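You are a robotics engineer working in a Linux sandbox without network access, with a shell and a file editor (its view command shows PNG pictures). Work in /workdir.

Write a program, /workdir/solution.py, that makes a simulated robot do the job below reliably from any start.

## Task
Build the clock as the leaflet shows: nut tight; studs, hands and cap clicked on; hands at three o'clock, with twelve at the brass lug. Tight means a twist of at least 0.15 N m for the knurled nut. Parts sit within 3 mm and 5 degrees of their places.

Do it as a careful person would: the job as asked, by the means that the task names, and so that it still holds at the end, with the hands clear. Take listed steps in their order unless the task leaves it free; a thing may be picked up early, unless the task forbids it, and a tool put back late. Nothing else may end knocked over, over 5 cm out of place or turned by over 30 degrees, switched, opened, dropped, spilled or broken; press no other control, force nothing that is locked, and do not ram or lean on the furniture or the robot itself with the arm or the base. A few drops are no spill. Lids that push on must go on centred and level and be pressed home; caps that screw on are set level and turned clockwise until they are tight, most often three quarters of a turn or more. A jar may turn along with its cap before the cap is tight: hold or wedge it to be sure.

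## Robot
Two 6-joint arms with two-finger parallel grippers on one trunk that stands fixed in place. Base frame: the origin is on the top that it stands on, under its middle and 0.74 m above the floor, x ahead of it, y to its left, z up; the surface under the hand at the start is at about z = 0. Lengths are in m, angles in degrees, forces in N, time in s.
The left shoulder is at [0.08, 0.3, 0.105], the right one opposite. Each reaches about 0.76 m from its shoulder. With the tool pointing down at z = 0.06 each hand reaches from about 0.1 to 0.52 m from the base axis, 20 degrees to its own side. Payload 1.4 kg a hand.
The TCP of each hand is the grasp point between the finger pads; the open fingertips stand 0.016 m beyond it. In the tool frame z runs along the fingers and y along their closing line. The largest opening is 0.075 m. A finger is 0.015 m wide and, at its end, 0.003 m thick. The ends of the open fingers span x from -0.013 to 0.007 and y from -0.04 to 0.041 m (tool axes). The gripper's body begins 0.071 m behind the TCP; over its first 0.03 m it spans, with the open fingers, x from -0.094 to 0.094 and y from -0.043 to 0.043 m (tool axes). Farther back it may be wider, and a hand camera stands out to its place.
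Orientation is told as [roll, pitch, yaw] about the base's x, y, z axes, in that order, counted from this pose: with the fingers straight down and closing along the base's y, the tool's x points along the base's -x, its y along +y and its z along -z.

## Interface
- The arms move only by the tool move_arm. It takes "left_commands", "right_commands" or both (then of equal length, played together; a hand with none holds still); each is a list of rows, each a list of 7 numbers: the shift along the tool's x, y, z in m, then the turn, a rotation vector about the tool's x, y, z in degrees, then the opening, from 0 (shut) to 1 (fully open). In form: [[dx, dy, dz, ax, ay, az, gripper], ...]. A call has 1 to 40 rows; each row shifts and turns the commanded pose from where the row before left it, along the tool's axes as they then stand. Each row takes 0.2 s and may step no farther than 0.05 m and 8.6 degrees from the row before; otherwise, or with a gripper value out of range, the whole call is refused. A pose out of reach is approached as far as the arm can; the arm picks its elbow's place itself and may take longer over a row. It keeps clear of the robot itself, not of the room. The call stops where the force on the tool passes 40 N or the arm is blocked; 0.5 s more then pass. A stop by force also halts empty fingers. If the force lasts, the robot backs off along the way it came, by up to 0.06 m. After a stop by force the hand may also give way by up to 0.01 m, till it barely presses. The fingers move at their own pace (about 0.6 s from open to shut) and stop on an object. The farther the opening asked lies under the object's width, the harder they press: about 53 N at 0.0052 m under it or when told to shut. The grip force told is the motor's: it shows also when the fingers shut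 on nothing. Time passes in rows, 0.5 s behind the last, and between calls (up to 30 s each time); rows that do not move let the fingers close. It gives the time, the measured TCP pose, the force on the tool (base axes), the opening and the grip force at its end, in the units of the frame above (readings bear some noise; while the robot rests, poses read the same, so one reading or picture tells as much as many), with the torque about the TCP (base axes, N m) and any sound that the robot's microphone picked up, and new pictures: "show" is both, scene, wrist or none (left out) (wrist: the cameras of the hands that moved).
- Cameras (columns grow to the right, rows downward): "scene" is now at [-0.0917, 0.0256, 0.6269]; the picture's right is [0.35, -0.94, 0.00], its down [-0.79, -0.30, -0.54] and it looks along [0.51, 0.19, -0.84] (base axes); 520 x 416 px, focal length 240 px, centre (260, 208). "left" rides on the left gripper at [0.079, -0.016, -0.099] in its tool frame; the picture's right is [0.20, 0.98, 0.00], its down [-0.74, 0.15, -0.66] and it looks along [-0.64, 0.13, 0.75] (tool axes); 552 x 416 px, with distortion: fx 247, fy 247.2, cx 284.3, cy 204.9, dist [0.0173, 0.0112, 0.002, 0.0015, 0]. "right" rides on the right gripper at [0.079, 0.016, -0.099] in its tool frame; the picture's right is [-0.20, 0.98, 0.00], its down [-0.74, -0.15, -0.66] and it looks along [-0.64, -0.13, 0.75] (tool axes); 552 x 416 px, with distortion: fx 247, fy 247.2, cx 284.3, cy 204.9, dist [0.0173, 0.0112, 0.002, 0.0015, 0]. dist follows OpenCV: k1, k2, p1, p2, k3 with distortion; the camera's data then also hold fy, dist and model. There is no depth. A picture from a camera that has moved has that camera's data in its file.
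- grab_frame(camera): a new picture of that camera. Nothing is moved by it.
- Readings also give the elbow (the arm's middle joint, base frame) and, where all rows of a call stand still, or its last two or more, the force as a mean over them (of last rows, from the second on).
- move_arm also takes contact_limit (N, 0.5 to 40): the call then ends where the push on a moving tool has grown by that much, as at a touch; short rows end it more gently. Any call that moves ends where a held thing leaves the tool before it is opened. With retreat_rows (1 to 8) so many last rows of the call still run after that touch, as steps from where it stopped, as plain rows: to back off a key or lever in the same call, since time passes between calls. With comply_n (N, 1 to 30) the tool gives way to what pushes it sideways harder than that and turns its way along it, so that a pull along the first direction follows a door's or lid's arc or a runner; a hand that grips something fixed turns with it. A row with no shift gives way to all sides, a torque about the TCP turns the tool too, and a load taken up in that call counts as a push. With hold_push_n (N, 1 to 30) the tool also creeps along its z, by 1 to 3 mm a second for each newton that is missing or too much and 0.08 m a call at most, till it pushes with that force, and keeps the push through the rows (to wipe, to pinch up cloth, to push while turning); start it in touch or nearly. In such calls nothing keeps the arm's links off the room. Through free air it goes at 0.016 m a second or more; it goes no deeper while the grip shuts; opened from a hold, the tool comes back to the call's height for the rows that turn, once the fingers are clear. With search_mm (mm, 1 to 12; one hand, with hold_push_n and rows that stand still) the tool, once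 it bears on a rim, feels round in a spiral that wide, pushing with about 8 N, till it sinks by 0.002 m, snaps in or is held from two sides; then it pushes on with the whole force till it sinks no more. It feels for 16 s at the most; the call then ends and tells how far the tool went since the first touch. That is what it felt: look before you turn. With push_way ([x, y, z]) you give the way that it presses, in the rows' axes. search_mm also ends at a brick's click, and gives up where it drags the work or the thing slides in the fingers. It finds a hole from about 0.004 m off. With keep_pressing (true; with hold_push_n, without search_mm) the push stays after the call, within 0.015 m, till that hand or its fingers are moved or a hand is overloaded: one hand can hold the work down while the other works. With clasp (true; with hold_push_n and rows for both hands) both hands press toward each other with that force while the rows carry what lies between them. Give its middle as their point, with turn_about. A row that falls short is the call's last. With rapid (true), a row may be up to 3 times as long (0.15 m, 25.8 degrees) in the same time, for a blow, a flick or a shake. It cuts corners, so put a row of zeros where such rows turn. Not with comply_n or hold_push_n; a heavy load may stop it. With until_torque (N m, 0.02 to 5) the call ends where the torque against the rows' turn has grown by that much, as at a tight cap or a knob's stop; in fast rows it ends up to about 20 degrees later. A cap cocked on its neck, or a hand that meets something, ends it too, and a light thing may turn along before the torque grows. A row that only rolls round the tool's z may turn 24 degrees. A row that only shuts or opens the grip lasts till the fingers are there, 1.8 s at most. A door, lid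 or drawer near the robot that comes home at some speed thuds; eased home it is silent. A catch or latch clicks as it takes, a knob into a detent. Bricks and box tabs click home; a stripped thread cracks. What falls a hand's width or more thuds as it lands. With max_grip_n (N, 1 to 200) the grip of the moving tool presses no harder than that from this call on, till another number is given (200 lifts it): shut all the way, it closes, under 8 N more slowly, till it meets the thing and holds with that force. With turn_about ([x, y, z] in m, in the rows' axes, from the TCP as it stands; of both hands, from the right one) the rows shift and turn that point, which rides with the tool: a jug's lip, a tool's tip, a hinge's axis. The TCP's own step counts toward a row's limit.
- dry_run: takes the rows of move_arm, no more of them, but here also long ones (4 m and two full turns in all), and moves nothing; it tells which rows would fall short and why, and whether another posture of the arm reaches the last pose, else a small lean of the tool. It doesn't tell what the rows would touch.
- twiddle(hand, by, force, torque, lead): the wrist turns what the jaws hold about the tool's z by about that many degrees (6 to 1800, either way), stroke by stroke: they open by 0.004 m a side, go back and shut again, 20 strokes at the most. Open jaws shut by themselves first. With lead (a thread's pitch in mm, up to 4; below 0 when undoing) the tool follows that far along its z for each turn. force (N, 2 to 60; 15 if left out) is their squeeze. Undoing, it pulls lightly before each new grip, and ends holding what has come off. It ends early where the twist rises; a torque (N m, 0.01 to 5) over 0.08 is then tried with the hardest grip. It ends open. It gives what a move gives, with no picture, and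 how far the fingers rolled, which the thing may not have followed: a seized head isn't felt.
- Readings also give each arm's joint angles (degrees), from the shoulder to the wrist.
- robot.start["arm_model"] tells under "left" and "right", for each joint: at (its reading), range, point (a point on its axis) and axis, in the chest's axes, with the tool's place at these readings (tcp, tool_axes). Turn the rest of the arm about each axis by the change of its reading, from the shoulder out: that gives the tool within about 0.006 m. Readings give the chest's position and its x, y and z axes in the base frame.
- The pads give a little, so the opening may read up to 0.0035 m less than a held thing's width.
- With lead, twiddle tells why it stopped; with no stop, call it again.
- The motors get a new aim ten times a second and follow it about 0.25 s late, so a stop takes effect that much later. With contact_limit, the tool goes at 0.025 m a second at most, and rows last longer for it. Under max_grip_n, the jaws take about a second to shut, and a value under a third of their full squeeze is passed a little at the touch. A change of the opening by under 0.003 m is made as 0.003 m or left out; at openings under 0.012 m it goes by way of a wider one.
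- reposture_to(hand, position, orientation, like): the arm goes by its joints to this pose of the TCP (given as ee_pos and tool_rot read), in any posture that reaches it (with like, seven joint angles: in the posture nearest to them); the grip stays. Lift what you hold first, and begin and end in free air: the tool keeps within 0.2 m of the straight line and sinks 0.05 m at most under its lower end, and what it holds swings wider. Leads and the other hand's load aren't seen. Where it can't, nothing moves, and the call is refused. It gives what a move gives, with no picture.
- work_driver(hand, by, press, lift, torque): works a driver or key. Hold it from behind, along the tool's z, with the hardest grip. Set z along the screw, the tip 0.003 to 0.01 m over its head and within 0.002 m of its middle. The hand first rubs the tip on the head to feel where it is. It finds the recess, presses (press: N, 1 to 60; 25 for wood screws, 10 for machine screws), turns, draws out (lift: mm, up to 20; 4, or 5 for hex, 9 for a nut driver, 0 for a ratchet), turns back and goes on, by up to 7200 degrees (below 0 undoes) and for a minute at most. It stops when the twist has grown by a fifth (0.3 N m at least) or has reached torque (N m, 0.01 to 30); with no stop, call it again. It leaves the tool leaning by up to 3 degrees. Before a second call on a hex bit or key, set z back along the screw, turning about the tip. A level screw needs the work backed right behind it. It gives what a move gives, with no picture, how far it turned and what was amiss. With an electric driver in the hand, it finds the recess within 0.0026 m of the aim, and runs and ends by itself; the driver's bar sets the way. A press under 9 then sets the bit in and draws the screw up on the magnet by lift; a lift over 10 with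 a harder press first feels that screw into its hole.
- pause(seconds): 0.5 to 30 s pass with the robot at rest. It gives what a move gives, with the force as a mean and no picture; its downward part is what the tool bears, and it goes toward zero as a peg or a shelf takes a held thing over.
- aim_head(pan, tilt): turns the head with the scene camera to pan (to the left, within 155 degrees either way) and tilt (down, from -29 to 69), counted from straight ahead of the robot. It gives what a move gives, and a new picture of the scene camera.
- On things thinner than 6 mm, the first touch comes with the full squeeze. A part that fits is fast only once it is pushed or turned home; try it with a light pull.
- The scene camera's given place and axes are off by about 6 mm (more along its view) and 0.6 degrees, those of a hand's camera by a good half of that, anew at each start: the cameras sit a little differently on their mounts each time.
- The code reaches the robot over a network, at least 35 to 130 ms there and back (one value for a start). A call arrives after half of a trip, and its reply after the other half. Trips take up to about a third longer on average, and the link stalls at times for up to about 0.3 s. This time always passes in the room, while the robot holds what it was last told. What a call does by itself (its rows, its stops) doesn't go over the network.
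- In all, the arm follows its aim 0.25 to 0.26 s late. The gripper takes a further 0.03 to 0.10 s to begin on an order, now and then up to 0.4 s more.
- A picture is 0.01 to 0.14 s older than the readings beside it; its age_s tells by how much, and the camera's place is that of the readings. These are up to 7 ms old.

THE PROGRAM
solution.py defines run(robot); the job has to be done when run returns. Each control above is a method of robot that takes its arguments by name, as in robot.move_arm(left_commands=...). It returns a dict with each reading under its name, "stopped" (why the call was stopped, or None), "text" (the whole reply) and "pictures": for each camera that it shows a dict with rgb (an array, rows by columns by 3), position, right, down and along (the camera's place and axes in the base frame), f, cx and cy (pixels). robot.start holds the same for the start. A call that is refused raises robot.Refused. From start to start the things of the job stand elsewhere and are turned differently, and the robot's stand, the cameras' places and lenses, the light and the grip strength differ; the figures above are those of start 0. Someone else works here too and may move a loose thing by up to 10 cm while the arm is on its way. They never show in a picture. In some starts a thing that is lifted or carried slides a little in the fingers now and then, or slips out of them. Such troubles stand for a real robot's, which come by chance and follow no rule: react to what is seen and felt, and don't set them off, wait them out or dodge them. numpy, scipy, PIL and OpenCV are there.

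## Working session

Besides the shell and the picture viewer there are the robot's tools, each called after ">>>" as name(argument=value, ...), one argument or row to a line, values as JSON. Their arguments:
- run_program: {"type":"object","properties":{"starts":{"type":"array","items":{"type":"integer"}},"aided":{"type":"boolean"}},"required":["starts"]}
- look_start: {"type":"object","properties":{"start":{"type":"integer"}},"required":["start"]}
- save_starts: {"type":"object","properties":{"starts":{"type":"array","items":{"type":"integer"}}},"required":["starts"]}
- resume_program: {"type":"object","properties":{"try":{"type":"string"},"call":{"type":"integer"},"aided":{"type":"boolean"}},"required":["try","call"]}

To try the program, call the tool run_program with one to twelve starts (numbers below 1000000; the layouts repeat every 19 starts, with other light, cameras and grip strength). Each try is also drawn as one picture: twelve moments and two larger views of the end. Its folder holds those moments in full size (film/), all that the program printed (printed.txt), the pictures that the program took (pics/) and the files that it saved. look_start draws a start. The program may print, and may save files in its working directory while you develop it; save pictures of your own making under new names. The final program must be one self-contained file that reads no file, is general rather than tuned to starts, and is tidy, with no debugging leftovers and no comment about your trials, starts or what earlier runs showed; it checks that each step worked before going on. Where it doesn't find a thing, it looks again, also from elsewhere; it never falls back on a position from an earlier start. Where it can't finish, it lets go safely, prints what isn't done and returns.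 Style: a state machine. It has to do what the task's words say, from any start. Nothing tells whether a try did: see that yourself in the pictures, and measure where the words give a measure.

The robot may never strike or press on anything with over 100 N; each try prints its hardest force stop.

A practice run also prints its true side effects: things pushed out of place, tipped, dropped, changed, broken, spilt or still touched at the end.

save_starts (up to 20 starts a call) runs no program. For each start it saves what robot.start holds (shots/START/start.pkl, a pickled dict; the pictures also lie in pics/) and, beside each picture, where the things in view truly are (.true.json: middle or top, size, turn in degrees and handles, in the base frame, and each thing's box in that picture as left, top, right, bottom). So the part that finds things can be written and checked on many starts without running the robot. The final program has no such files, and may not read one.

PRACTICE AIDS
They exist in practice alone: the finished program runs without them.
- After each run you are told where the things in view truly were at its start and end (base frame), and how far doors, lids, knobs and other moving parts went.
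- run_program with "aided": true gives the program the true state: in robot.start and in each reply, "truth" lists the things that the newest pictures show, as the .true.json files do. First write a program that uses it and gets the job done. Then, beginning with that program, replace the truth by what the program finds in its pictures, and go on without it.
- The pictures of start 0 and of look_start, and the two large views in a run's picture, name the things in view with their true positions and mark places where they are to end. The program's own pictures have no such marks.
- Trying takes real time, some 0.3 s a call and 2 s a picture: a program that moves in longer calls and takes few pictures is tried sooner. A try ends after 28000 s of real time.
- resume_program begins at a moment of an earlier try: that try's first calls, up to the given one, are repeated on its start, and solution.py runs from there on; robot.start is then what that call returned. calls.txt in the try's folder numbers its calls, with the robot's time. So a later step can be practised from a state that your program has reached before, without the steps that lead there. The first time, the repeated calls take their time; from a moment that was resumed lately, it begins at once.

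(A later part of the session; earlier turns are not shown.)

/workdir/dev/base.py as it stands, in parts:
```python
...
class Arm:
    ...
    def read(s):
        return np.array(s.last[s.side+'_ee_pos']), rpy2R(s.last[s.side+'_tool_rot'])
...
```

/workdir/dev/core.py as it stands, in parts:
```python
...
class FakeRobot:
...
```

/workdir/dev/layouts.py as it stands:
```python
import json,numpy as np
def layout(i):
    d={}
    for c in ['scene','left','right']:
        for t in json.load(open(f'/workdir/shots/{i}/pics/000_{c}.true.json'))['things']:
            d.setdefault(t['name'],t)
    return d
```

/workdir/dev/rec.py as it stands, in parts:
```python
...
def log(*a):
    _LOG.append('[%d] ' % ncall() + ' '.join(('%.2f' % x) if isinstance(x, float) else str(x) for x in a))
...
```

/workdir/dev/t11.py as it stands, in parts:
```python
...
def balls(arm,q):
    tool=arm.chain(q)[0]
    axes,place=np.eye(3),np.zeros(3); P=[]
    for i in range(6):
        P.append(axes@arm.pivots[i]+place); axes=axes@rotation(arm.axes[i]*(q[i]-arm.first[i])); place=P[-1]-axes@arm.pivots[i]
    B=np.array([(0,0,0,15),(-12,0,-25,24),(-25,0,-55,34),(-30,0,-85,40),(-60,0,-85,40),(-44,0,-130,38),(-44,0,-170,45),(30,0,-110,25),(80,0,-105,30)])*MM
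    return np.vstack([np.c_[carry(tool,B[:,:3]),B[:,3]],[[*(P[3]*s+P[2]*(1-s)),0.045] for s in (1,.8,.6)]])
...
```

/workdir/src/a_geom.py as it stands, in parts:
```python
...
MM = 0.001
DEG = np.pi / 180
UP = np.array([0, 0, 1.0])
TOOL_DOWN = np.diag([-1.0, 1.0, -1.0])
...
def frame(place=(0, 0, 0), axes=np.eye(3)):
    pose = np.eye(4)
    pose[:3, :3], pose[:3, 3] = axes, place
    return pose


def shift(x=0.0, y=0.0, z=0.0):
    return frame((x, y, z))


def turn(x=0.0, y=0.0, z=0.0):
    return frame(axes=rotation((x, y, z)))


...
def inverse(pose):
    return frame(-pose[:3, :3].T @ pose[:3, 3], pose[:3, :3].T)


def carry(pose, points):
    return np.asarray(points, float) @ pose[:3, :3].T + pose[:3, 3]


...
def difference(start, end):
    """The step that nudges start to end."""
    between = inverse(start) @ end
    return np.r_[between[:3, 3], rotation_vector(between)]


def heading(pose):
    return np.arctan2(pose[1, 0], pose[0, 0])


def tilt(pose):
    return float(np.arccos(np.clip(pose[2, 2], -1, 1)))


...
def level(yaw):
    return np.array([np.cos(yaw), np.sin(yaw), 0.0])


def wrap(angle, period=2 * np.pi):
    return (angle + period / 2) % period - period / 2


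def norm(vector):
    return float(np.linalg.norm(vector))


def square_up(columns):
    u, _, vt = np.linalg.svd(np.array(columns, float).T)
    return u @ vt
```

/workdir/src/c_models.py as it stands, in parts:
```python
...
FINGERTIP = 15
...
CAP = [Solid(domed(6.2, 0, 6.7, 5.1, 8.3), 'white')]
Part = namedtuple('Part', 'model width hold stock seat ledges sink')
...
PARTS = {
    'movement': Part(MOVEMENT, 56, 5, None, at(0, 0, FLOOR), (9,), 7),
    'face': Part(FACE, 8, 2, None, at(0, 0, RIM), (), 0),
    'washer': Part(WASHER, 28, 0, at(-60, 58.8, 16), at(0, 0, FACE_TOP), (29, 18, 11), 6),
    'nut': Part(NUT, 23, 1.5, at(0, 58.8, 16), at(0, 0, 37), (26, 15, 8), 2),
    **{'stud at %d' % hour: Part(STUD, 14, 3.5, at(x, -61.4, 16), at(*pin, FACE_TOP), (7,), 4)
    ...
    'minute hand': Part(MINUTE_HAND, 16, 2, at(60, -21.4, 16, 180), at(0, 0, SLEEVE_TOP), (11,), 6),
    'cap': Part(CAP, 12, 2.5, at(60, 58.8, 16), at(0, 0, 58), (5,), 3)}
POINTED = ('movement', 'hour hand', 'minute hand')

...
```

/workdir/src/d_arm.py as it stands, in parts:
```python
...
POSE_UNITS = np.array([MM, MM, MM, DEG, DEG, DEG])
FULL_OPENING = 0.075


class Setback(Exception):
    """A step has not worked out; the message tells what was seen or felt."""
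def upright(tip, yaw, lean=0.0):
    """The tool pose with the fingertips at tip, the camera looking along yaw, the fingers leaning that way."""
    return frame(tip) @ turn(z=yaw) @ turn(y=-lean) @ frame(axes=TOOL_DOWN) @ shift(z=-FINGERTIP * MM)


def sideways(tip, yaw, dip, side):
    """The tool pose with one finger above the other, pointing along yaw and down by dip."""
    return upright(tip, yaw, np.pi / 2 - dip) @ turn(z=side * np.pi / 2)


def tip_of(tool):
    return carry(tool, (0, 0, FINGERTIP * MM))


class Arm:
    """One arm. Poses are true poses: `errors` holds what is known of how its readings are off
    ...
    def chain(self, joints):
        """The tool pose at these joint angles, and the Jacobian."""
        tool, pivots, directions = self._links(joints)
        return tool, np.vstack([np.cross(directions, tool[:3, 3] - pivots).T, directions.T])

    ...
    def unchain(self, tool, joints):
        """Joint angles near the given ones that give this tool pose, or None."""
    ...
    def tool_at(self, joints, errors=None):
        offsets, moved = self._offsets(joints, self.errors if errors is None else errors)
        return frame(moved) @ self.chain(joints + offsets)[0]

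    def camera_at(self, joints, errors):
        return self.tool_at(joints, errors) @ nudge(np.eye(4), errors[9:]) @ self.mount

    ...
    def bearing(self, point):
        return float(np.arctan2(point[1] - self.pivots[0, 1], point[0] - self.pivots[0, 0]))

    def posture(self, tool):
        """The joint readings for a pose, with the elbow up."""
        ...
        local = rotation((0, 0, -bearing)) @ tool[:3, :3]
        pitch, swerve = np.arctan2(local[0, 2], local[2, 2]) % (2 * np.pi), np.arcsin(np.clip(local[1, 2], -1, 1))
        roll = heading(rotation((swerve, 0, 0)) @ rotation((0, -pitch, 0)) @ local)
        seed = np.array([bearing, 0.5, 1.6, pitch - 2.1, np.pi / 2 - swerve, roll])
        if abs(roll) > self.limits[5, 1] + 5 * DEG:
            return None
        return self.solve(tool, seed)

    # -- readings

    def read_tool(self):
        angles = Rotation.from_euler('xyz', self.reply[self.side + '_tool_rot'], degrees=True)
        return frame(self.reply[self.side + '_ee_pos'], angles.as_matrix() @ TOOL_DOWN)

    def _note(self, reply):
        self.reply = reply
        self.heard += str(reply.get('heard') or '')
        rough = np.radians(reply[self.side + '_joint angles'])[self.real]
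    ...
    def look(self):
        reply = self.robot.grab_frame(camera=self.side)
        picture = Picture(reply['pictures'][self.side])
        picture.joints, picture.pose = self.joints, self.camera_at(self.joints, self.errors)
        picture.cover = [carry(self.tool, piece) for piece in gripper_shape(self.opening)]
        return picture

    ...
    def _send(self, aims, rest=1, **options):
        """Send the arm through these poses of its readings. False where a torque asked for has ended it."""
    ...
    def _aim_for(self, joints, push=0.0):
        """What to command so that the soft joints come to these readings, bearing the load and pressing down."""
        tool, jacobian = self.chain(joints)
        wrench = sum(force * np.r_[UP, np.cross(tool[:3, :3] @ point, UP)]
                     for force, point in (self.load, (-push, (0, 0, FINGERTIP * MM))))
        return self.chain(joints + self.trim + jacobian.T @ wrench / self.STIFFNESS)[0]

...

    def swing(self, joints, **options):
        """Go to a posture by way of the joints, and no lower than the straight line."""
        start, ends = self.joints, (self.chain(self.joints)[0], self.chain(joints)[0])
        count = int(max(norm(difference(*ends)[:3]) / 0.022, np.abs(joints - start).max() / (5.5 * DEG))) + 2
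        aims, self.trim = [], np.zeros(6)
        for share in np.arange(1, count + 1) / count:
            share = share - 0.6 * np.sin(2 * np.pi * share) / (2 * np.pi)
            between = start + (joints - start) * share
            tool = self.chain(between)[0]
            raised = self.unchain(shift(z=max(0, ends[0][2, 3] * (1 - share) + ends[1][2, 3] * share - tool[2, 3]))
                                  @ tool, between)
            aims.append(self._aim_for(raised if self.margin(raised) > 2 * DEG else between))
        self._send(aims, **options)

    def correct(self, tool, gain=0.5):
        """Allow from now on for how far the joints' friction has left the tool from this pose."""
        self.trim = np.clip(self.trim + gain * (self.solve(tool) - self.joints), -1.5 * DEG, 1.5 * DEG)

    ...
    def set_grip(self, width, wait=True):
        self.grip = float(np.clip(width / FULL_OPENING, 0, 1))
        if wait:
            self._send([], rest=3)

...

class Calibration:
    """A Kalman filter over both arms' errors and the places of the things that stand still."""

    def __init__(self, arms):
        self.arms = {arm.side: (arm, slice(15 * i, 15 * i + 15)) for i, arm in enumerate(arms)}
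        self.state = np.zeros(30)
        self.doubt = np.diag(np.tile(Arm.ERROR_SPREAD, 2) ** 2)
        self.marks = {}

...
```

```bash
cd /workdir && grep -v settle runs/019_start11/log.txt | cut -c1-230 | head -120
```

```text
[213]  left tip [337.5 148.9  40.1] F [0.7, -0.8, -0.9] T [-0.02, 0.01, 0.31] open 21.3 49.80
[216] === checkpoint nut tight
[220] stud 0 0.95 [240.2 -46.7  16. ] [ -0.   -0.  -69.9] ([0.238, -0.043, 0.022], -71.0, 0, [0.016, 0.027])
[226] grip left tip [240.4 -46.4  18.5] F [0.2, 0.3, -0.6] T [-0.03, -0.02, 0.01] open 12.7 54.10
[227] 1.00 [-0.3 -0.  17.6] [ 179.8    0.2 -172.7] ([0.239, -0.043, 0.022], -71.0, 0, [0.016, 0.027])
[228] lifted left tip [240.2 -45.7  37.9] F [0.0, -0.8, 0.0] T [0.01, 0.01, -0.02] open 12.7 54.10
[229] 1.00 [-0.2  0.1 17.5] [ 179.8    0.2 -172.8] ([0.239, -0.042, 0.041], -71.0, 1, [0.035, 0.046])
[233] in hand 0.72 [-0.06  0.28  0.   -0.   -0.   -0.02] ([0.398, 0.149, 0.054], -32.0, 0, [0.049, 0.06])
[233] case 0.81 [ 0.08  2.11 -0.63 -0.26  0.15 -1.34]
[241] [0.6 0.3 9. ] [-0.1  0.2 -0. ] ([0.401, 0.15, 0.049], -32.0, 0, [0.043, 0.054])
[241] === checkpoint stud 0 above
[242] 5 [-0.   0.1  4.2] [-0.1  0.1 -0. ]
[243] 2 [0.1 0.3 1.7] [-0.  0. -0.]
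[244] -1 [0.3 0.2 1.4] [-0.  -0.1 -0.1]
[245] ([0.4, 0.151, 0.041], -32.0, 0, [0.036, 0.047])
[246] push 4 [0.5 0.  0.4] [-0.  -0.2 -0.1] [0.8, -0.2, 6.3]
[247] push 8 [ 0.3  0.6 -0.1] [ 0.1 -0.3 -0. ] [-0.8, -0.7, 6.9]
[248]   ~ move_arm heard: snap
[248] push 12 [ 0.6 -0.  -1.6] [ 0.  -0.3 -0.1] [-0.2, 0.1, 11.7]
[249] push 17 [ 0.7  0.2 -2.4] [ 0.  -0.4 -0.1] [1.2, -0.1, 16.7]
[250] push 24 [ 0.8  0.2 -3.5] [-0.  -0.1 -0.1] [-1.1, -0.6, 22.3]
[251] ([0.4, 0.15, 0.04], -32.0, 0, [0.034, 0.045])
[255] ([0.4, 0.15, 0.04], -32.0, 0, [0.034, 0.045])
[255] === checkpoint stud 0 on
[259] stud 1 0.92 [255.2 -87.9  16. ] [ -0.   -0.  -69.9] ([0.253, -0.084, 0.022], -71.0, 0, [0.016, 0.027])
[268] grip left tip [255.6 -87.7  20.1] F [-0.1, 0.8, 0.9] T [-0.03, 0.03, 0.02] open 12.7 54.10
[269] 1.00 [-1.4  0.2 19.1] [ 179.9   -0.  -173.5] ([0.254, -0.085, 0.022], -71.0, 0, [0.017, 0.028])
[270] lifted left tip [255.6 -86.8  47.3] F [-0.5, 1.2, 0.5] T [-0.01, 0.0, -0.02] open 12.7 54.10
[271] 1.00 [-1.4  0.3 19.1] [ 179.9   -0.  -173.5] ([0.253, -0.084, 0.05], -71.0, 0, [0.044, 0.055])
[275] in hand 0.55 [-0.17  0.24  0.   -0.   -0.   -0.01] ([0.333, 0.085, 0.058], -45.0, 1, [0.053, 0.064])
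[275] case 0.81 [-0.39  1.44 -0.54 -0.37  0.24 -1.71]
[282] [-0.4  0.   8.6] [-0.1  0.3  0. ] ([0.333, 0.089, 0.05], -45.0, 0, [0.044, 0.055])
[282] === checkpoint stud 1 above
[283] 5 [0.5 0.2 6.4] [-0.  0.  0.]
[284] 2 [1.1 0.3 4.1] [ 0.  -0.2  0. ]
[285] -1 [1.  0.2 0.8] [ 0.  -0.1  0. ]
[286] ([0.334, 0.088, 0.042], -45.0, 1, [0.037, 0.048])
[287] push 4 [ 1.4  0.3 -0.9] [ 0.1 -0.3  0. ] [0.4, -0.6, 5.7]
[288] push 8 [ 1.3  0.6 -1.4] [ 0.  -0.2  0. ] [1.7, -1.2, 9.8]
[289] push 12 [ 1.3  0.4 -2. ] [ 0.1 -0.1 -0.1] [0.3, -0.7, 10.9]
[290] push 17 [ 1.1  0.6 -2.6] [ 0.1 -0.1  0. ] [1.6, -0.7, 17.1]
[291]   ~ move_arm heard: snap
[291] push 24 [ 1.3  0.5 -4.5] [ 0.2  0.  -0.1] [1.0, -0.8, 23.3]
[292] ([0.335, 0.088, 0.04], -45.0, 0, [0.034, 0.045])
[296] ([0.335, 0.088, 0.04], -45.0, 0, [0.034, 0.045])
[296] === checkpoint stud 1 on
[300] hour hand 1.00 [314.2 -16.   16.1] [ -0.   -0.  -70.3] ([0.318, -0.029, 0.019], -71.0, 0, [0.016, 0.022])
[309] grip left tip [313.9 -15.8  15.4] F [-1.2, -0.6, 0.8] T [0.0, -0.02, -0.01] open 14.8 54.30
[310] 1.00 [ 0.1  0.2 14.4] [-179.9    0.2  177.6] ([0.318, -0.029, 0.019], -69.0, 0, [0.016, 0.022])
[311] lifted left tip [313.5 -15.5  36.1] F [0.3, 0.1, 0.1] T [-0.02, 0.0, 0.03] open 14.8 53.60
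[312] 1.00 [ 0.1  0.2 14.4] [-179.9    0.2  177.9] ([0.318, -0.029, 0.039], -69.0, 0, [0.036, 0.042])
[316] in hand 0.96 [-0.05  0.11 -0.   -0.    0.   -0.26] ([0.334, 0.132, 0.076], -90.0, 0, [0.073, 0.079])
[316] case 0.77 [ 0.37  0.66 -1.23 -0.39 -0.19 -1.74]
[324] [ 0.5 -1.7 17.5] [ 0.6 -0.8 -0.1] ([0.334, 0.133, 0.066], -91.0, 1, [0.063, 0.07])
[324] === checkpoint hour hand above
[325] 5 [ 0.1 -1.5 17.1] [ 1.  -1.  -0.1]
[326] 2 [ 0.2 -1.5 16.8] [ 1.  -1.1 -0.1]
[327] -1 [ 0.1 -1.5 16.7] [ 1.1 -1.2 -0.1]
[328] ([0.334, 0.133, 0.066], -91.0, 1, [0.063, 0.07])
[329] push 4 [ 0.8 -1.8 16. ] [ 1.3 -1.3 -0.2] [-3.7, -3.2, 22.7]
[330] push 8 [ 0.5 -2.7 14.6] [ 1.  -1.2 -0.2] [-3.0, -2.4, 25.1]
[331] push 12 [ 0.1 -4.  11.2] [ 0.4 -0.9 -0.1] [-4.2, -2.8, 27.2]
[332] push 17 [ 0.5 -4.2  9.9] [ 0.3 -0.9 -0.1] [-3.2, -2.7, 31.9]
[333]   ~ move_arm stops so far: 1, the hardest at 40 N | stopped in row 3 (left hand): the force on the tool passed its limit at 40 N (the readings are from after the stop); the commanded pose is now the measured one
[333] push 24 [ 1.4 -1.4  7.5] [ 0.8 -0.8  0. ] [-0.1, -0.2, 0.5]
[334] ([0.337, 0.136, 0.052], -79.0, 45, [0.032, 0.073])
[335]   ~ move_arm stops so far: 1, the hardest at 40 N
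[336]   ~ move_arm stops so far: 1, the hardest at 40 N
[337]   ~ move_arm stops so far: 1, the hardest at 40 N
[338] ([0.32, 0.135, 0.037], -71.0, 178, [0.033, 0.041])
[338] === checkpoint hour hand on
[338] spot 0.19 0.12 0.07
[339]   ~ move_arm stops so far: 1, the hardest at 40 N
[340]   ~ move_arm stops so far: 1, the hardest at 40 N
[341]   ~ move_arm stops so far: 1, the hardest at 40 N
[342] minute hand 0.93 [ 318.4 -146.4   16. ] [ -0.    0.  110.3] ([0.308, -0.12, 0.019], 19.0, 0, [0.016, 0.022])
[343]   ~ move_arm stops so far: 1, the hardest at 40 N
[344]   ~ move_arm stops so far: 1, the hardest at 40 N
[345]   ~ move_arm stops so far: 1, the hardest at 40 N
[346]   ~ move_arm stops so far: 1, the hardest at 40 N
[346] grip right tip [ 318.2 -147.3   16. ] F [-0.8, 0.1, 1.1] T [-0.02, 0.02, 0.0] open 14.8 53.90
[347] 0.83 [ 0.2 -0.5 15.1] [ 179.9   -0.  -179.4] ([0.308, -0.12, 0.019], 19.0, 0, [0.016, 0.022])
[348]   ~ move_arm stops so far: 1, the hardest at 40 N
[348] lifted right tip [ 317.7 -148.1   37.5] F [0.2, 0.1, -0.4] T [-0.01, -0.04, -0.04] open 14.8 53.90
[349] 0.92 [-0.1 -0.1 15.1] [ 179.9   -0.  -179. ] ([0.307, -0.121, 0.04], 19.0, 1, [0.037, 0.043])
[350]   ~ move_arm stops so far: 1, the hardest at 40 N
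[351]   ~ move_arm stops so far: 1, the hardest at 40 N
[352]   ~ move_arm stops so far: 1, the hardest at 40 N
[353]   ~ move_arm stops so far: 1, the hardest at 40 N
[353] touch right tip [186.7 115.4   3.1] F [0.2, 1.7, 3.2] T [-0.05, -0.01, -0.01] open 14.8 54.20
[353] [187.  114.9   3. ] [ 0.1 -0.4 58.3]
[354]   ~ move_arm stops so far: 1, the hardest at 40 N
[355]   ~ move_arm stops so far: 1, the hardest at 40 N
[356] put 0.97 [188.2 116.    0. ] [ 0.   0.  57.8] ([0.204, 0.137, 0.002], -33.0, 2, [-0.002, 0.007])
[357]   ~ move_arm stops so far: 1, the hardest at 40 N
[358]   ~ move_arm stops so far: 1, the hardest at 40 N
[359]   ~ move_arm stops so far: 1, the hardest at 40 N
[360]   ~ move_arm stops so far: 1, the hardest at 40 N
[361] minute hand 0.88 [188.  108.3  -0. ] [-0.   0.  57.1] ([0.204, 0.137, 0.002], -33.0, 2, [-0.002, 0.007])
[362]   ~ move_arm stops so far: 1, the hardest at 40 N
[363]   ~ move_arm stops so far: 1, the hardest at 40 N
[364]   ~ move_arm stops so far: 1, the hardest at 40 N
[365]   ~ move_arm stops so far: 1, the hardest at 40 N
[366]   ~ move_arm stops so far: 1, the hardest at 40 N
[367]   ~ move_arm stops so far: 1, the hardest at 40 N
[368]   ~ move_arm stops so far: 1, the hardest at 40 N
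[369]   ~ move_arm stops so far: 1, the hardest at 40 N
[370]   ~ move_arm stops so far: 1, the hardest at 40 N
[370] grip left tip [187.6 107.5   1. ] F [-0.2, -0.6, 3.1] T [0.05, -0.01, -0.01] open 14.8 53.90
[371] 1.00 [-1.3  0.3 16. ] [ 180.     0.1 -179.5] ([0.204, 0.137, 0.002], -34.0, 2, [-0.002, 0.007])
[372]   ~ move_arm stops so far: 1, the hardest at 40 N
[372] lifted left tip [189.  106.1  21.6] F [-0.6, 0.6, 0.0] T [-0.03, -0.01, -0.01] open 14.8 53.90
[373] 1.00 [-1.3  0.3 16. ] [ 180.     0.1 -179.5] ([0.205, 0.136, 0.023], -33.0, 1, [0.019, 0.027])
[374]   ~ move_arm stops so far: 1, the hardest at 40 N
[375]   ~ move_arm stops so far: 1, the hardest at 40 N
[376]   ~ move_arm stops so far: 1, the hardest at 40 N
[377] in hand 0.99 [ 0.03  0.04 -0.   -0.    0.    0.07] ([0.364, 0.149, 0.067], -90.0, 3, [0.062, 0.072])
[377] case 0.88 [ 0.05  2.38 -1.22 -0.1  -0.07 -1.47]
[378]   ~ move_arm stops so far: 1, the hardest at 40 N
[379]   ~ move_arm stops so far: 1, the hardest at 40 N
```

```bash
cd /workdir && python - <<'E'
import re
s=open('src/d_arm.py').read()
a=s.index('class Calibration')
head,cal=s[:a],s[a:]
cal=re.sub(r'\bat\b(?!\()','own',cal).replace('camera_own','camera_at')
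open('src/d_arm.py','w').write(head+cal)
E
sed -n '/^class Calibration/,$p' src/d_arm.py | grep -n "own"
cat > src/e_rig.py <<'E'

# ---------------------------------------------------------------- the work bench: keeping clear, and getting about

POSTS = {'case': [(0, 0, 73, 42), (95, 0, 30, 9)], 'face': [(0, 0, 86, 39)], 'puck': [(0, 0, 45, 31)],
         'board': [(0, 0, 88, 24)] + [(x, y, 30, 24) for x in (-66, 66) for y in (-58, 58)],
         'movement': [(-4, 0, 43, 17), (0, 0, 6, 54)], 'leaflet': []}
POSTS_ON_CASE = {'movement': (0, 0, 12, 68), 'face': (0, 0, 86, 45), 'hour hand': (0, -20, 24, 54),
                 'minute hand': (30, 0, 40, 60)}


class Bench:
    """Both arms, and the places of the things on the table."""

    def __init__(self, robot):
        self.robot = robot
        self.left, self.right = Arm(robot, 'left'), Arm(robot, 'right')
        self.places = {}
        self.fitted = []

    @property
    def case(self):
        return self.places['case']

    def other(self, arm):
        return self.right if arm is self.left else self.left

    def place_of(self, name):
        return self.places[name] if name in self.places else self.places['board'] @ PARTS[name].stock

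    def posts(self, without=()):
        """Upright cylinders (x, y, radius, top) round the things on the table."""
        found = []
        for name, pose in self.places.items():
            shapes = POSTS.get(name, [(0, 0, 16, 11)])
            if name == 'case':
                shapes = shapes + [POSTS_ON_CASE[part] for part in self.fitted if part in POSTS_ON_CASE]
            if name not in without:
                found += [(*carry(pose, (x * MM, y * MM, 0))[:2], radius * MM, top * MM)
                          for x, y, radius, top in shapes]
        return np.array(found).reshape(-1, 4)

    def headroom(self, arm, joints):
        """How far the hand and forearm keep from what is tall: the leaflet, the wall and the robot itself."""
        hull = arm.hull(joints)
        hand, moving, upper = hull[:len(arm.HULL)], hull[:len(arm.HULL) + 4], hull[-5:]
        trunk = np.array([(0, 0, 0.05, 1)] + [(*each.pivots[0, :2], 0.065, 0.15) for each in (self.left, self.right)])
        gaps = [post_gaps(moving, trunk), ball_gaps(hand, upper), (moving[:, 1] - moving[:, 3] + 0.43).min()]
        if 'leaflet' in self.places:
            x, y, z = carry(inverse(self.places['leaflet']), moving[:, :3]).T
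            spare = np.array([12] * 4 + [40] * 2 + [12] * 2 + [40] * 4) * MM
            gaps.append((np.maximum.reduce([0.34 * z - 0.94 * x, abs(y) - 0.21, z - 0.265]) - moving[:, 3] - spare).min())
        return min(gaps)

    def clearance(self, arm, joints, without=()):
        """The same, with the table and the things on it."""
        hand = arm.hull(joints)[:len(arm.HULL)]
        return min(self.headroom(arm, joints), post_gaps(hand, self.posts(without)), (hand[1:, 2] - hand[1:, 3]).min())

    def free(self, arm, tools, without=(), margin=4 * DEG):
        """Whether the arm can take up all these poses."""
        for tool in tools:
            joints = arm.posture(tool)
            if arm.margin(joints) < margin or self.clearance(arm, joints, without) < 0.002:
                return False
        return True

    def aloft(self, arm, tool, height=0.0):
        """A posture with the fingertips at least this high above their place in a pose, leaning out if it is far."""
        tip = tip_of(tool)
        for lean in np.arange(0, 51, 5) * DEG:
            leaning = turn(*(-lean * level(arm.bearing(tip) + np.pi / 2)))
            joints = arm.posture(frame((*tip[:2], max(height, tip[2]))) @ leaning @ frame(-tip) @ tool)
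            if arm.margin(joints) > 2.5 * DEG:
                return joints
        return None

    def travel(self, arm, tool, hang=0.0):
        """Go to a pose: high enough over what lies on the way, and drawing the arm in to pass what is tall."""
        goal = self.aloft(arm, tool)
        if goal is None:
            raise Setback('the %s hand cannot reach the place' % arm.side)
        way = np.array([tip_of(arm.tool_at(joints)) for joints in np.linspace(arm.joints, goal, 14)])
        posts = self.posts()
        near = (np.linalg.norm(way[:, None, :2] - posts[:, :2], axis=2) < posts[:, 2] + 0.07).any(0)
        height = posts[near, 3].max(initial=0.03) + hang + 0.016
        first, last = (joints if raised is None else raised for joints, raised in
                       ((arm.joints, self.aloft(arm, arm.tool, height)), (goal, self.aloft(arm, tool, height))))

        def room(via):
            stops = [first, *via, last]
            return min(0, *(self.headroom(arm, joints) for leg in zip(stops, stops[1:]) for joints in np.linspace(*leg, 12)))

        inward = [arm.drawn_in(first), arm.drawn_in(last)]
        via = max(([], inward[:1], inward[1:], inward), key=lambda via: round(room(via), 3))
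        log('travel', arm.side, 'via', len(via), 'room', room(via) / MM, 'height', height / MM)
        stops = [first] * int(way[0, 2] < height - 0.004) + via + [last] * int(way[-1, 2] < height - 0.004)
        arm.swing(*stops, goal)

    def park(self, arm):
        yaw, reach = (70 * DEG, 0.25) if arm is self.left else (-5 * DEG, 0.22)
        goal = upright(arm.pivots[0] * [1, 1, 0] + reach * level(yaw) + 0.13 * UP, yaw)
        if norm(arm.tool[:3, 3] - goal[:3, 3]) > 0.03:
            self.travel(arm, goal)

    def viewpoint(self, arm, point, height, turned=0.0, back=0.0):
        """A pose to look at a point from, the camera turned about it from the arm's bearing; or None."""
        for extra, short in product(np.array([0, 30, -30, 60, -60, 90, -90, 120, -120]) * DEG, (0, 0.04)):
            yaw = arm.bearing(point) + turned + extra
            tool = upright((*(point[:2] - (back + short) * level(yaw)[:2]), height), yaw)
            joints = self.aloft(arm, tool)
            if joints is not None and self.clearance(arm, joints) > 0.004:
                return tool
        return None

    def view(self, arm, tool):
        self.park(self.other(arm))
        arm.set_grip(FULL_OPENING, wait=False)
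        self.travel(arm, tool)
        return arm.look()

    # -- planning

    def grasps(self, arm, name, place, lean=0.0):
        """Tool poses in the frame of a part by which the arm can take it from this place."""
        part = PARTS[name]
        for yaw in (0, np.pi) if name in HANDS else arm.bearing(place[:3, 3]) + ROLLS - heading(place):
            grasp = upright((0, 0, (21 if name == 'movement' else part.hold) * MM), yaw, lean)
            if self.can_take(arm, name, place @ grasp):
                yield grasp

    def can_take(self, arm, name, tool):
        return self.free(arm, [tool, shift(z=0.03) @ tool], [name])

    def fitting_grasp(self, name, place):
        """The grasp by which the left hand can take a part from this place to its seat, or None."""
        if name not in POINTED:
            return next(self.grasps(self.left, name, place), None)
        grasp = upright((-4 * MM * (name == 'movement'), 0, PARTS[name].hold * MM), 0)
        return grasp if self.can_take(self.left, name, place @ grasp) else None

    def free_spots(self, name):
        """Places on the table within reach of both hands, the freest first."""
        grid = np.array(list(product(np.arange(0.12, 0.45, 0.005), np.arange(-0.2, 0.2, 0.005), [0])))
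        posts = self.posts([name])
        room = (np.linalg.norm(grid[:, None, :2] - posts[:, :2], axis=2) - posts[:, 2]).min(1)
        reach = np.maximum(*(np.linalg.norm((grid - arm.pivots[0])[:, :2], axis=1) - most
                             for arm, most in ((self.left, 0.41), (self.right, 0.44))))
        merit = np.minimum(room, 0.075) + 0.15 * np.minimum(np.linalg.norm(grid, axis=1), 0.25) - (reach > 0)
        for _ in range(4):
            spot = grid[merit.argmax()]
            merit[np.linalg.norm(grid - spot, axis=1) < 0.025] = -1
            yield spot

    def handover_place(self, arm, name, grasp):
        """Where the arm can put a part down so that the left hand can take it on to its seat, or None."""
        posts = self.posts([name])
        outline = np.vstack([solid.corners for solid in PARTS[name].model])
        for spot in self.free_spots(name):
            for roll in ROLLS:
                place = frame(spot) @ turn(z=arm.bearing(spot) + roll - heading(grasp @ frame(axes=TOOL_DOWN)))
                if (post_gaps(np.c_[carry(place, outline), np.zeros(len(outline))], posts) > 0.012
                        and self.can_take(arm, name, place @ grasp) and self.fitting_grasp(name, place) is not None):
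                    return place
        return None

    def plan_pick(self, name):
        """The arm and grasp to take a part with, and where to put it down if it cannot go straight to its seat."""
        place = self.place_of(name)
        grasp = self.fitting_grasp(name, place)
        if grasp is not None:
            return self.left, grasp, None
        for lean, arm in product(np.array([0, 10, 20, 28, 36, 45]) * DEG, (self.right, self.left)):
            for grasp in self.grasps(arm, name, place, lean):
                handover = self.handover_place(arm, name, grasp)
                if handover is not None:
                    return arm, grasp, handover
        raise Setback('the %s lies out of reach' % name)

    def plan_face(self):
        """How to pinch the face's rim so that it can be laid on the case: arm, side, yaw and dip."""
        face, plans = self.places['face'], []
        turned = wrap(heading(self.case) - heading(face), np.pi / 2)
        for arm, side, yaw in product((self.right, self.left), (1, -1), np.arange(-120, 141, 4) * DEG):
            laying = rim_pinch(self.case @ shift(z=0.052), yaw + turned, 6 * DEG, side)
            if not self.free(arm, [laying, laying @ shift(z=-0.03), shift(z=0.045) @ laying], ['case', 'face'], 3 * DEG):
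                continue
            for dip in np.array([12, 17, 22, 26, 30]) * DEG:
                pinch = rim_pinch(face, yaw, dip, side)
                if self.free(arm, [pinch, pinch @ shift(z=-0.035), shift(z=0.08) @ pinch], ['face', 'puck']):
                    room = min(self.headroom(arm, arm.posture(tool)) for tool in (pinch, laying @ shift(z=-0.03)))
                    margin = min(arm.margin(arm.posture(tool)) for tool in (pinch, laying))
                    plans.append((dip / DEG - min(room, 0.03) / 0.002 - min(margin / DEG, 12), (arm, side, yaw, dip)))
                    break
        log('face plans', [(round(c), p[0].side, p[1], round(p[2] / DEG), round(p[3] / DEG)) for c, p in sorted(plans, key=lambda plan: plan[0])[:5]])
        if not plans:
            raise Setback('no hand can carry the face to the case')
        return min(plans, key=lambda plan: plan[0])[1]
E
python - <<'E'
s=open('/workdir/src/d_arm.py').read()
s=s.replace('''def tip_of(tool):
    return carry(tool, (0, 0, FINGERTIP * MM))
''','''def rim_pinch(face, yaw, dip, side):
    """The tool pose with the fingers above and below the rim of the face, pointing at its middle."""
    return sideways(face[:3, 3] + 0.002 * UP - 0.067 * level(yaw), yaw, dip, side)


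def tip_of(tool):
    return carry(tool, (0, 0, FINGERTIP * MM))
''')
s=s.replace('''FULL_OPENING = 0.075
''','''FULL_OPENING = 0.075
ROLLS = np.array(sorted(range(-105, 106, 15), key=abs)) * DEG
''')
old=s[s.index('    def swing('):s.index('    def correct(')]
new='''    def swing(self, *postures):
        """Go from posture to posture by way of the joints, and no lower than the straight lines between them."""
        aims, self.trim = [], np.zeros(6)
        for start, end in zip((self.joints, *postures), postures):
            ends = self.chain(start)[0], self.chain(end)[0]
            count = int(max(norm(difference(*ends)[:3]) / 0.022, np.abs(end - start).max() / (5.5 * DEG))) + 2
            for share in np.arange(1, count + 1) / count:
                share = share - 0.6 * np.sin(2 * np.pi * share) / (2 * np.pi)
                between = start + (end - start) * share
                tool = self.chain(between)[0]
                dip = ends[0][2, 3] * (1 - share) + ends[1][2, 3] * share - tool[2, 3]
                raised = self.unchain(shift(z=max(0, dip)) @ tool, between)
                aims.append(self._aim_for(raised if self.margin(raised) > 2 * DEG else between))
        self._send(aims)

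'''
s=s.replace(old,new)
s=s.replace('''    # -- readings
''','''    def drawn_in(self, joints):
        """The posture with the same hand, lifted and close to the shoulder."""
        inward = joints.copy()
        inward[1:4] = 7 * DEG, 93 * DEG, joints[1:4].sum() - 100 * DEG
        return np.clip(inward, self.limits[:, 0] + 4 * DEG, self.limits[:, 1] - 4 * DEG)

    # -- readings
''')
open('/workdir/src/d_arm.py','w').write(s)
s=open('/workdir/src/a_geom.py').read()
s=s.replace('''def square_up(''','''def post_gaps(balls, posts):
    """The least distance between balls (x, y, z, radius) and upright cylinders (x, y, radius, top)."""
    across = np.linalg.norm(balls[:, None, :2] - posts[:, :2], axis=2) - posts[:, 2]
    above = balls[:, 2:3] - posts[:, 3]
    return (np.hypot(np.maximum(across, 0), np.maximum(above, 0)) - balls[:, 3:]).min(initial=1)


def ball_gaps(balls, others):
    return (np.linalg.norm(balls[:, None, :3] - others[:, :3], axis=2) - balls[:, 3:] - others[:, 3]).min()


def square_up(''')
open('/workdir/src/a_geom.py','w').write(s)
s=open('/workdir/src/c_models.py').read()
s=s.replace("POINTED = ('movement', 'hour hand', 'minute hand')","HANDS = ('hour hand', 'minute hand')\nPOINTED = ('movement', *HANDS)")
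s=s.replace("Part(CAP, 12, 2.5,","Part(CAP, 12, 3.5,")
open('/workdir/src/c_models.py','w').write(s)
E
cat > dev/t17.py <<'E'
import core
from core import *
from layouts import layout
import time
from multiprocessing import Pool
def bench(i):
    d=layout(i); b=Bench(FakeRobot(i))
    def P(n,z=0,dy=90,dx=0): t=d[n]; return shift(*t['centre'][:2],z)@turn(z=(t['yaw']+dy)*DEG)@shift(dx)
    b.places=dict(case=P('clock case',dx=-.02),board=P('peg board',dy=0),face=P('poured clock face',.03),puck=P('poured clock face'),movement=P('clock movement',dx=.004),leaflet=P('clock leaflet',dx=-.0965))
    return b
def one(i):
    out=[]; core.log=lambda *a: out.append(' '.join(map(str,a)))
    b=bench(i); t0=time.time(); s=''
    for n in PARTS:
        try:
            if n=='face': b.plan_face()
            else:
                arm,g,h=b.plan_pick(n); s+=' %s:%s%s%s'%(n[:4],arm.side[0],'' if h is None else '>',('%.0f'%(180-tilt(g)/DEG)) if tilt(g)<179*DEG else '')
                if n=='movement' and h is not None: s+=str((h[:2,3]/MM).round())
        except Setback as e: s+=' [%s]'%e
        b.fitted.append(n); b.places.pop(n,None)
    return '%d %s %.0fs\n     %s'%(i,s,time.time()-t0,out)
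if __name__=='__main__':
    for r in Pool(4).imap(one,range(19)): print(r)
E
cd dev; nproc; OMP_NUM_THREADS=1 python t17.py
```

```text
15:        own = self.marks[name]
16:        self.state[own] = *pose[:2, 3], heading(pose)
17:        self.doubt[own], self.doubt[:, own] = 0, 0
18:        self.doubt[own, own] = np.diag([15 * MM, 15 * MM, 4 * DEG]) ** 2
40:        for arm, own in self.arms.values():
41:            arm.errors = self.state[own].copy()
45:        own, seen = self.arms[arm.side][1], inverse(picture.pose) @ fit.pose
48:                                                     arm.camera_at(picture.joints, state[own]) @ seen), noise)
51:        own, seen = self.arms[arm.side][1], inverse(picture.pose) @ fit.pose
53:        return self._update(lambda state: (nudge(np.eye(4), state[own][9:]) @ arm.mount @ seen)[:3, 3], noise)
2
0  move:r>[330.   0.] wash:l nut:l stud:l stud:l stud:l stud:r> hour:l minu:r> cap:r> 3s
     ["face plans [(-1, 'right', 1, 112, 26), (3, 'right', 1, 96, 30), (3, 'right', 1, 100, 30), (3, 'right', 1, 104, 30), (3, 'right', 1, 108, 30)]"]
1  move:r>[190. 120.] wash:l nut:l stud:l stud:l stud:l stud:l hour:l minu:r> cap:r> 2s
     ["face plans [(9, 'right', -1, 52, 22)]"]
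2  move:r>[150. 130.] wash:l nut:l stud:l stud:l stud:l stud:l hour:r> minu:r> cap:l 3s
     ["face plans [(12, 'right', -1, 56, 26)]"]
3  move:l>20[240. -65.] wash:r> nut:r> stud:l stud:r> stud:r> stud:r> hour:r> minu:r> cap:r> 4s
     ["face plans [(5, 'right', -1, 100, 26)]"]
4  move:r>[150. 130.] [no hand can carry the face to the case] wash:l nut:l stud:l stud:l stud:l stud:l hour:r> minu:r> cap:l 3s
     ['face plans []']
5  move:r>20[150. 130.] wash:l nut:l stud:l stud:l stud:l stud:l hour:r> minu:r> cap:l 3s
     ["face plans [(-1, 'right', 1, 108, 26), (3, 'right', 1, 88, 30), (3, 'right', 1, 92, 30), (3, 'right', 1, 96, 30), (3, 'right', 1, 100, 30)]"]
6  move:r>[190. 120.] wash:l nut:l stud:l stud:l stud:l stud:r> hour:l minu:r> cap:r> 3s
     ["face plans [(12, 'left', -1, -52, 22)]"]
7  move:r>[145. 100.] [no hand can carry the face to the case] wash:r> nut:r> stud:l stud:l stud:r> stud:r> hour:r> [the minute hand lies out of reach] cap:r> 3s
     ['face plans []']
8  move:r>[140. 130.] [no hand can carry the face to the case] wash:l nut:r> stud:l stud:l stud:l stud:r> hour:r> minu:r> cap:r> 3s
     ['face plans []']
9  move:r>[190. 120.] wash:l nut:r> stud:l stud:l stud:l stud:l hour:l minu:r> cap:r> 3s
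     ["face plans [(9, 'right', -1, 76, 30)]"]
10  move:r>[250. -30.] wash:r> nut:r> stud:l stud:r> stud:r> stud:r> hour:r> minu:r> cap:r> 4s
     ["face plans [(-9, 'right', 1, 60, 12), (-3, 'right', 1, 64, 22), (-1, 'right', -1, 80, 26), (-1, 'right', -1, 76, 22), (3, 'right', 1, 68, 30)]"]
11  move:r>20[190. 120.] wash:l nut:l stud:l stud:l stud:l stud:r> hour:l minu:r> cap:r> 4s
     ["face plans [(-1, 'right', 1, 92, 26)]"]
12  move:l>10[325.   0.] [no hand can carry the face to the case] wash:l nut:l stud:l stud:l stud:l stud:l hour:l minu:r> cap:l 4s
     ['face plans []']
13  move:r>[190. 120.] wash:l nut:l stud:l stud:l stud:l stud:l hour:r> minu:r> cap:r> 3s
     ["face plans [(9, 'left', -1, -48, 17)]"]
14  move:r>20[190. 120.] [no hand can carry the face to the case] wash:l nut:l stud:l stud:l stud:l stud:l hour:l minu:r> cap:r> 3s
     ['face plans []']
15  move:r>[140. 130.] [no hand can carry the face to the case] wash:l nut:l stud:l stud:l stud:l stud:l hour:r> minu:r> cap:r> 3s
     ['face plans []']
16  move:r>[190. 120.] [no hand can carry the face to the case] wash:l nut:l stud:l stud:l stud:r> stud:r> hour:l minu:r> cap:r> 3s
     ['face plans []']
17  move:r>[190. 120.] wash:l nut:r> stud:l stud:l stud:r> stud:r> hour:r> minu:r> cap:r> 3s
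     ["face plans [(3, 'right', 1, 112, 30), (5, 'right', 1, 116, 30), (10, 'right', -1, 100, 30)]"]
18  move:r>[340.   5.] wash:l nut:l stud:l stud:l stud:l stud:l hour:r> minu:r> cap:l 2s
     ["face plans [(4, 'right', 1, 112, 30)]"]
```

```bash
cd /workdir/dev && cat > t18.py <<'E'
from t17 import *
def why(b,arm,tools,without,margin):
    for t in tools:
        j=arm.posture(t)
        if arm.margin(j)<margin: return '.'
    for t in tools:
        j=arm.posture(t)
        if b.headroom(arm,j)<0.002:
            l=b.places.pop('leaflet'); h=b.headroom(arm,j); b.places['leaflet']=l
            return 'T' if h>0.002 else 'S'
        if b.clearance(arm,j,without)<0.002: return 'o'
    return '#'
Y=np.arange(-140,161,5)
def one(i):
    b=bench(i); b.fitted=['movement']; b.places.pop('movement'); f=b.places['face']; out='%d turned %.0f\n'%(i,-heading(f)/DEG)
    for arm in (b.right,b.left):
        for side in (1,-1):
            P=L=''
            for y in Y*DEG:
                r='.'
                for k,dip in enumerate((12,17,22,26,30)):
                    p=rim_pinch(f,y,dip*DEG,side); w=why(b,arm,[p,p@shift(z=-.035)],['face','puck'],4*DEG)
                    if w=='#': r=str(k); break
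                    if w!='.': r=w
                P+=r; l=rim_pinch(b.case@shift(z=.052),y,6*DEG,side); L+=why(b,arm,[l,l@shift(z=-.03)],['case','face'],3*DEG)
            if set(P+L)&set('01234#'): out+='  %s%+d pinch %s\n      lay   %s\n'%(arm.side[0],side,P,L)
    return out
if __name__=='__main__':
    print(' '*12+''.join('%-6d'%y for y in Y[::6]))
    for r in Pool(2).imap(one,[4,7,8,12,14,15,16,6,1]): print(r,end='')
E
OMP_NUM_THREADS=1 python t18.py
```

```text
            -140  -110  -80   -50   -20   10    40    70    100   130   160   
4 turned -0
  r+1 pinch .................................SSSSSooooooooooooo..........
      lay   ...............................SS#o........#########.........
  r-1 pinch .................................SSSSS22ooooooooooo..........
      lay   ............................SSSSSSSSS#.......ooo##...........
  l-1 pinch .................42210SSSSSS.................................
      lay   ..............oooo...........................................
7 turned -12
  r+1 pinch ...................................SSSS134oooooooooo4TT......
      lay   ................................S............####TT..........
  r-1 pinch ...............................SSSSSSSSSSSS4ooo4ooo..........
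      lay   .............................SSSSSS............o.............
  l-1 pinch ..............SSSSSSS........................................
      lay   ..........##oo...............................................
8 turned 1
  r+1 pinch ...................................SSSSS244oooooooo434T......
      lay   ................................SS...........oooo#TT.........
  r-1 pinch ................................SSSSSSSSSSS244334ooo.........
      lay   .............................SSSSSSS...........oo............
  l-1 pinch ...................S.........................................
      lay   ............#oo..............................................
12 turned -20
  r+1 pinch ..................................SSSSSSSS4oooooooooo........
      lay   ...............................Sooo........########T.........
  r-1 pinch .................................SSSSSSSSS224oo44ooo.........
      lay   ............................SSSSSSSSS#.......#####...........
  l+1 pinch ..................................SSSSSSSS4o.................
      lay   .............................S...............................
  l-1 pinch ...................43SS......................................
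      lay   ..............oooo...........................................
14 turned 15
  r+1 pinch .................................SSSSSSooooooooo4oo..........
      lay   ...............................SS##........#o#######.........
  r-1 pinch ..................................SSSS324oo444ooooo..........
      lay   ............................SSSSSSSSS#.......ooooo...........
  l-1 pinch ..................32100SSSSS.................................
      lay   ..............oooo...........................................
15 turned 13
  r+1 pinch ..................................SSSSSSSSoooooo434T.........
      lay   ................................SSS.........#ooooo#TT........
  r-1 pinch .................................SSSSSSSSoo444oooooT.........
      lay   .............................SSSSSSSSS.........ooo...........
  l-1 pinch ...................432SSS....................................
      lay   ..............SSSS...........................................
16 turned -29
  r+1 pinch ................................SSo4oooooooooo44oT...........
      lay   ...............................SS##.......########TT.........
  r-1 pinch .................................SSS23ooo44oooooooT..........
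      lay   ............................SSSSSSSSS#.......ooo##...........
  l+1 pinch .................................S44oooooooo.................
      lay   .............................S...............................
  l-1 pinch .................3210000134S.................................
      lay   ..............oo#S...........................................
6 turned -10
  r+1 pinch ................................0oooooooooooooooTT...........
      lay   ...............................SS##.......########TT.........
  r-1 pinch ................................SSS24ooo4ooooooooT...........
      lay   ............................SSSSSSSSS#.......oooo#...........
  l+1 pinch ................................S4oooooooooo.................
      lay   .............................S...............................
  l-1 pinch ................42100000014..................................
      lay   ..............oo#S...........................................
1 turned -8
  r+1 pinch .................................SSSSSooooooooooooo..........
      lay   ...............................SS#o.......##oooo####.........
  r-1 pinch .................................SSSSS22oooo4oooooo..........
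      lay   ............................SSSSSSSSS#.......ooooo...........
  l-1 pinch .................43210SSSSSS.................................
      lay   ..............oooo...........................................
```

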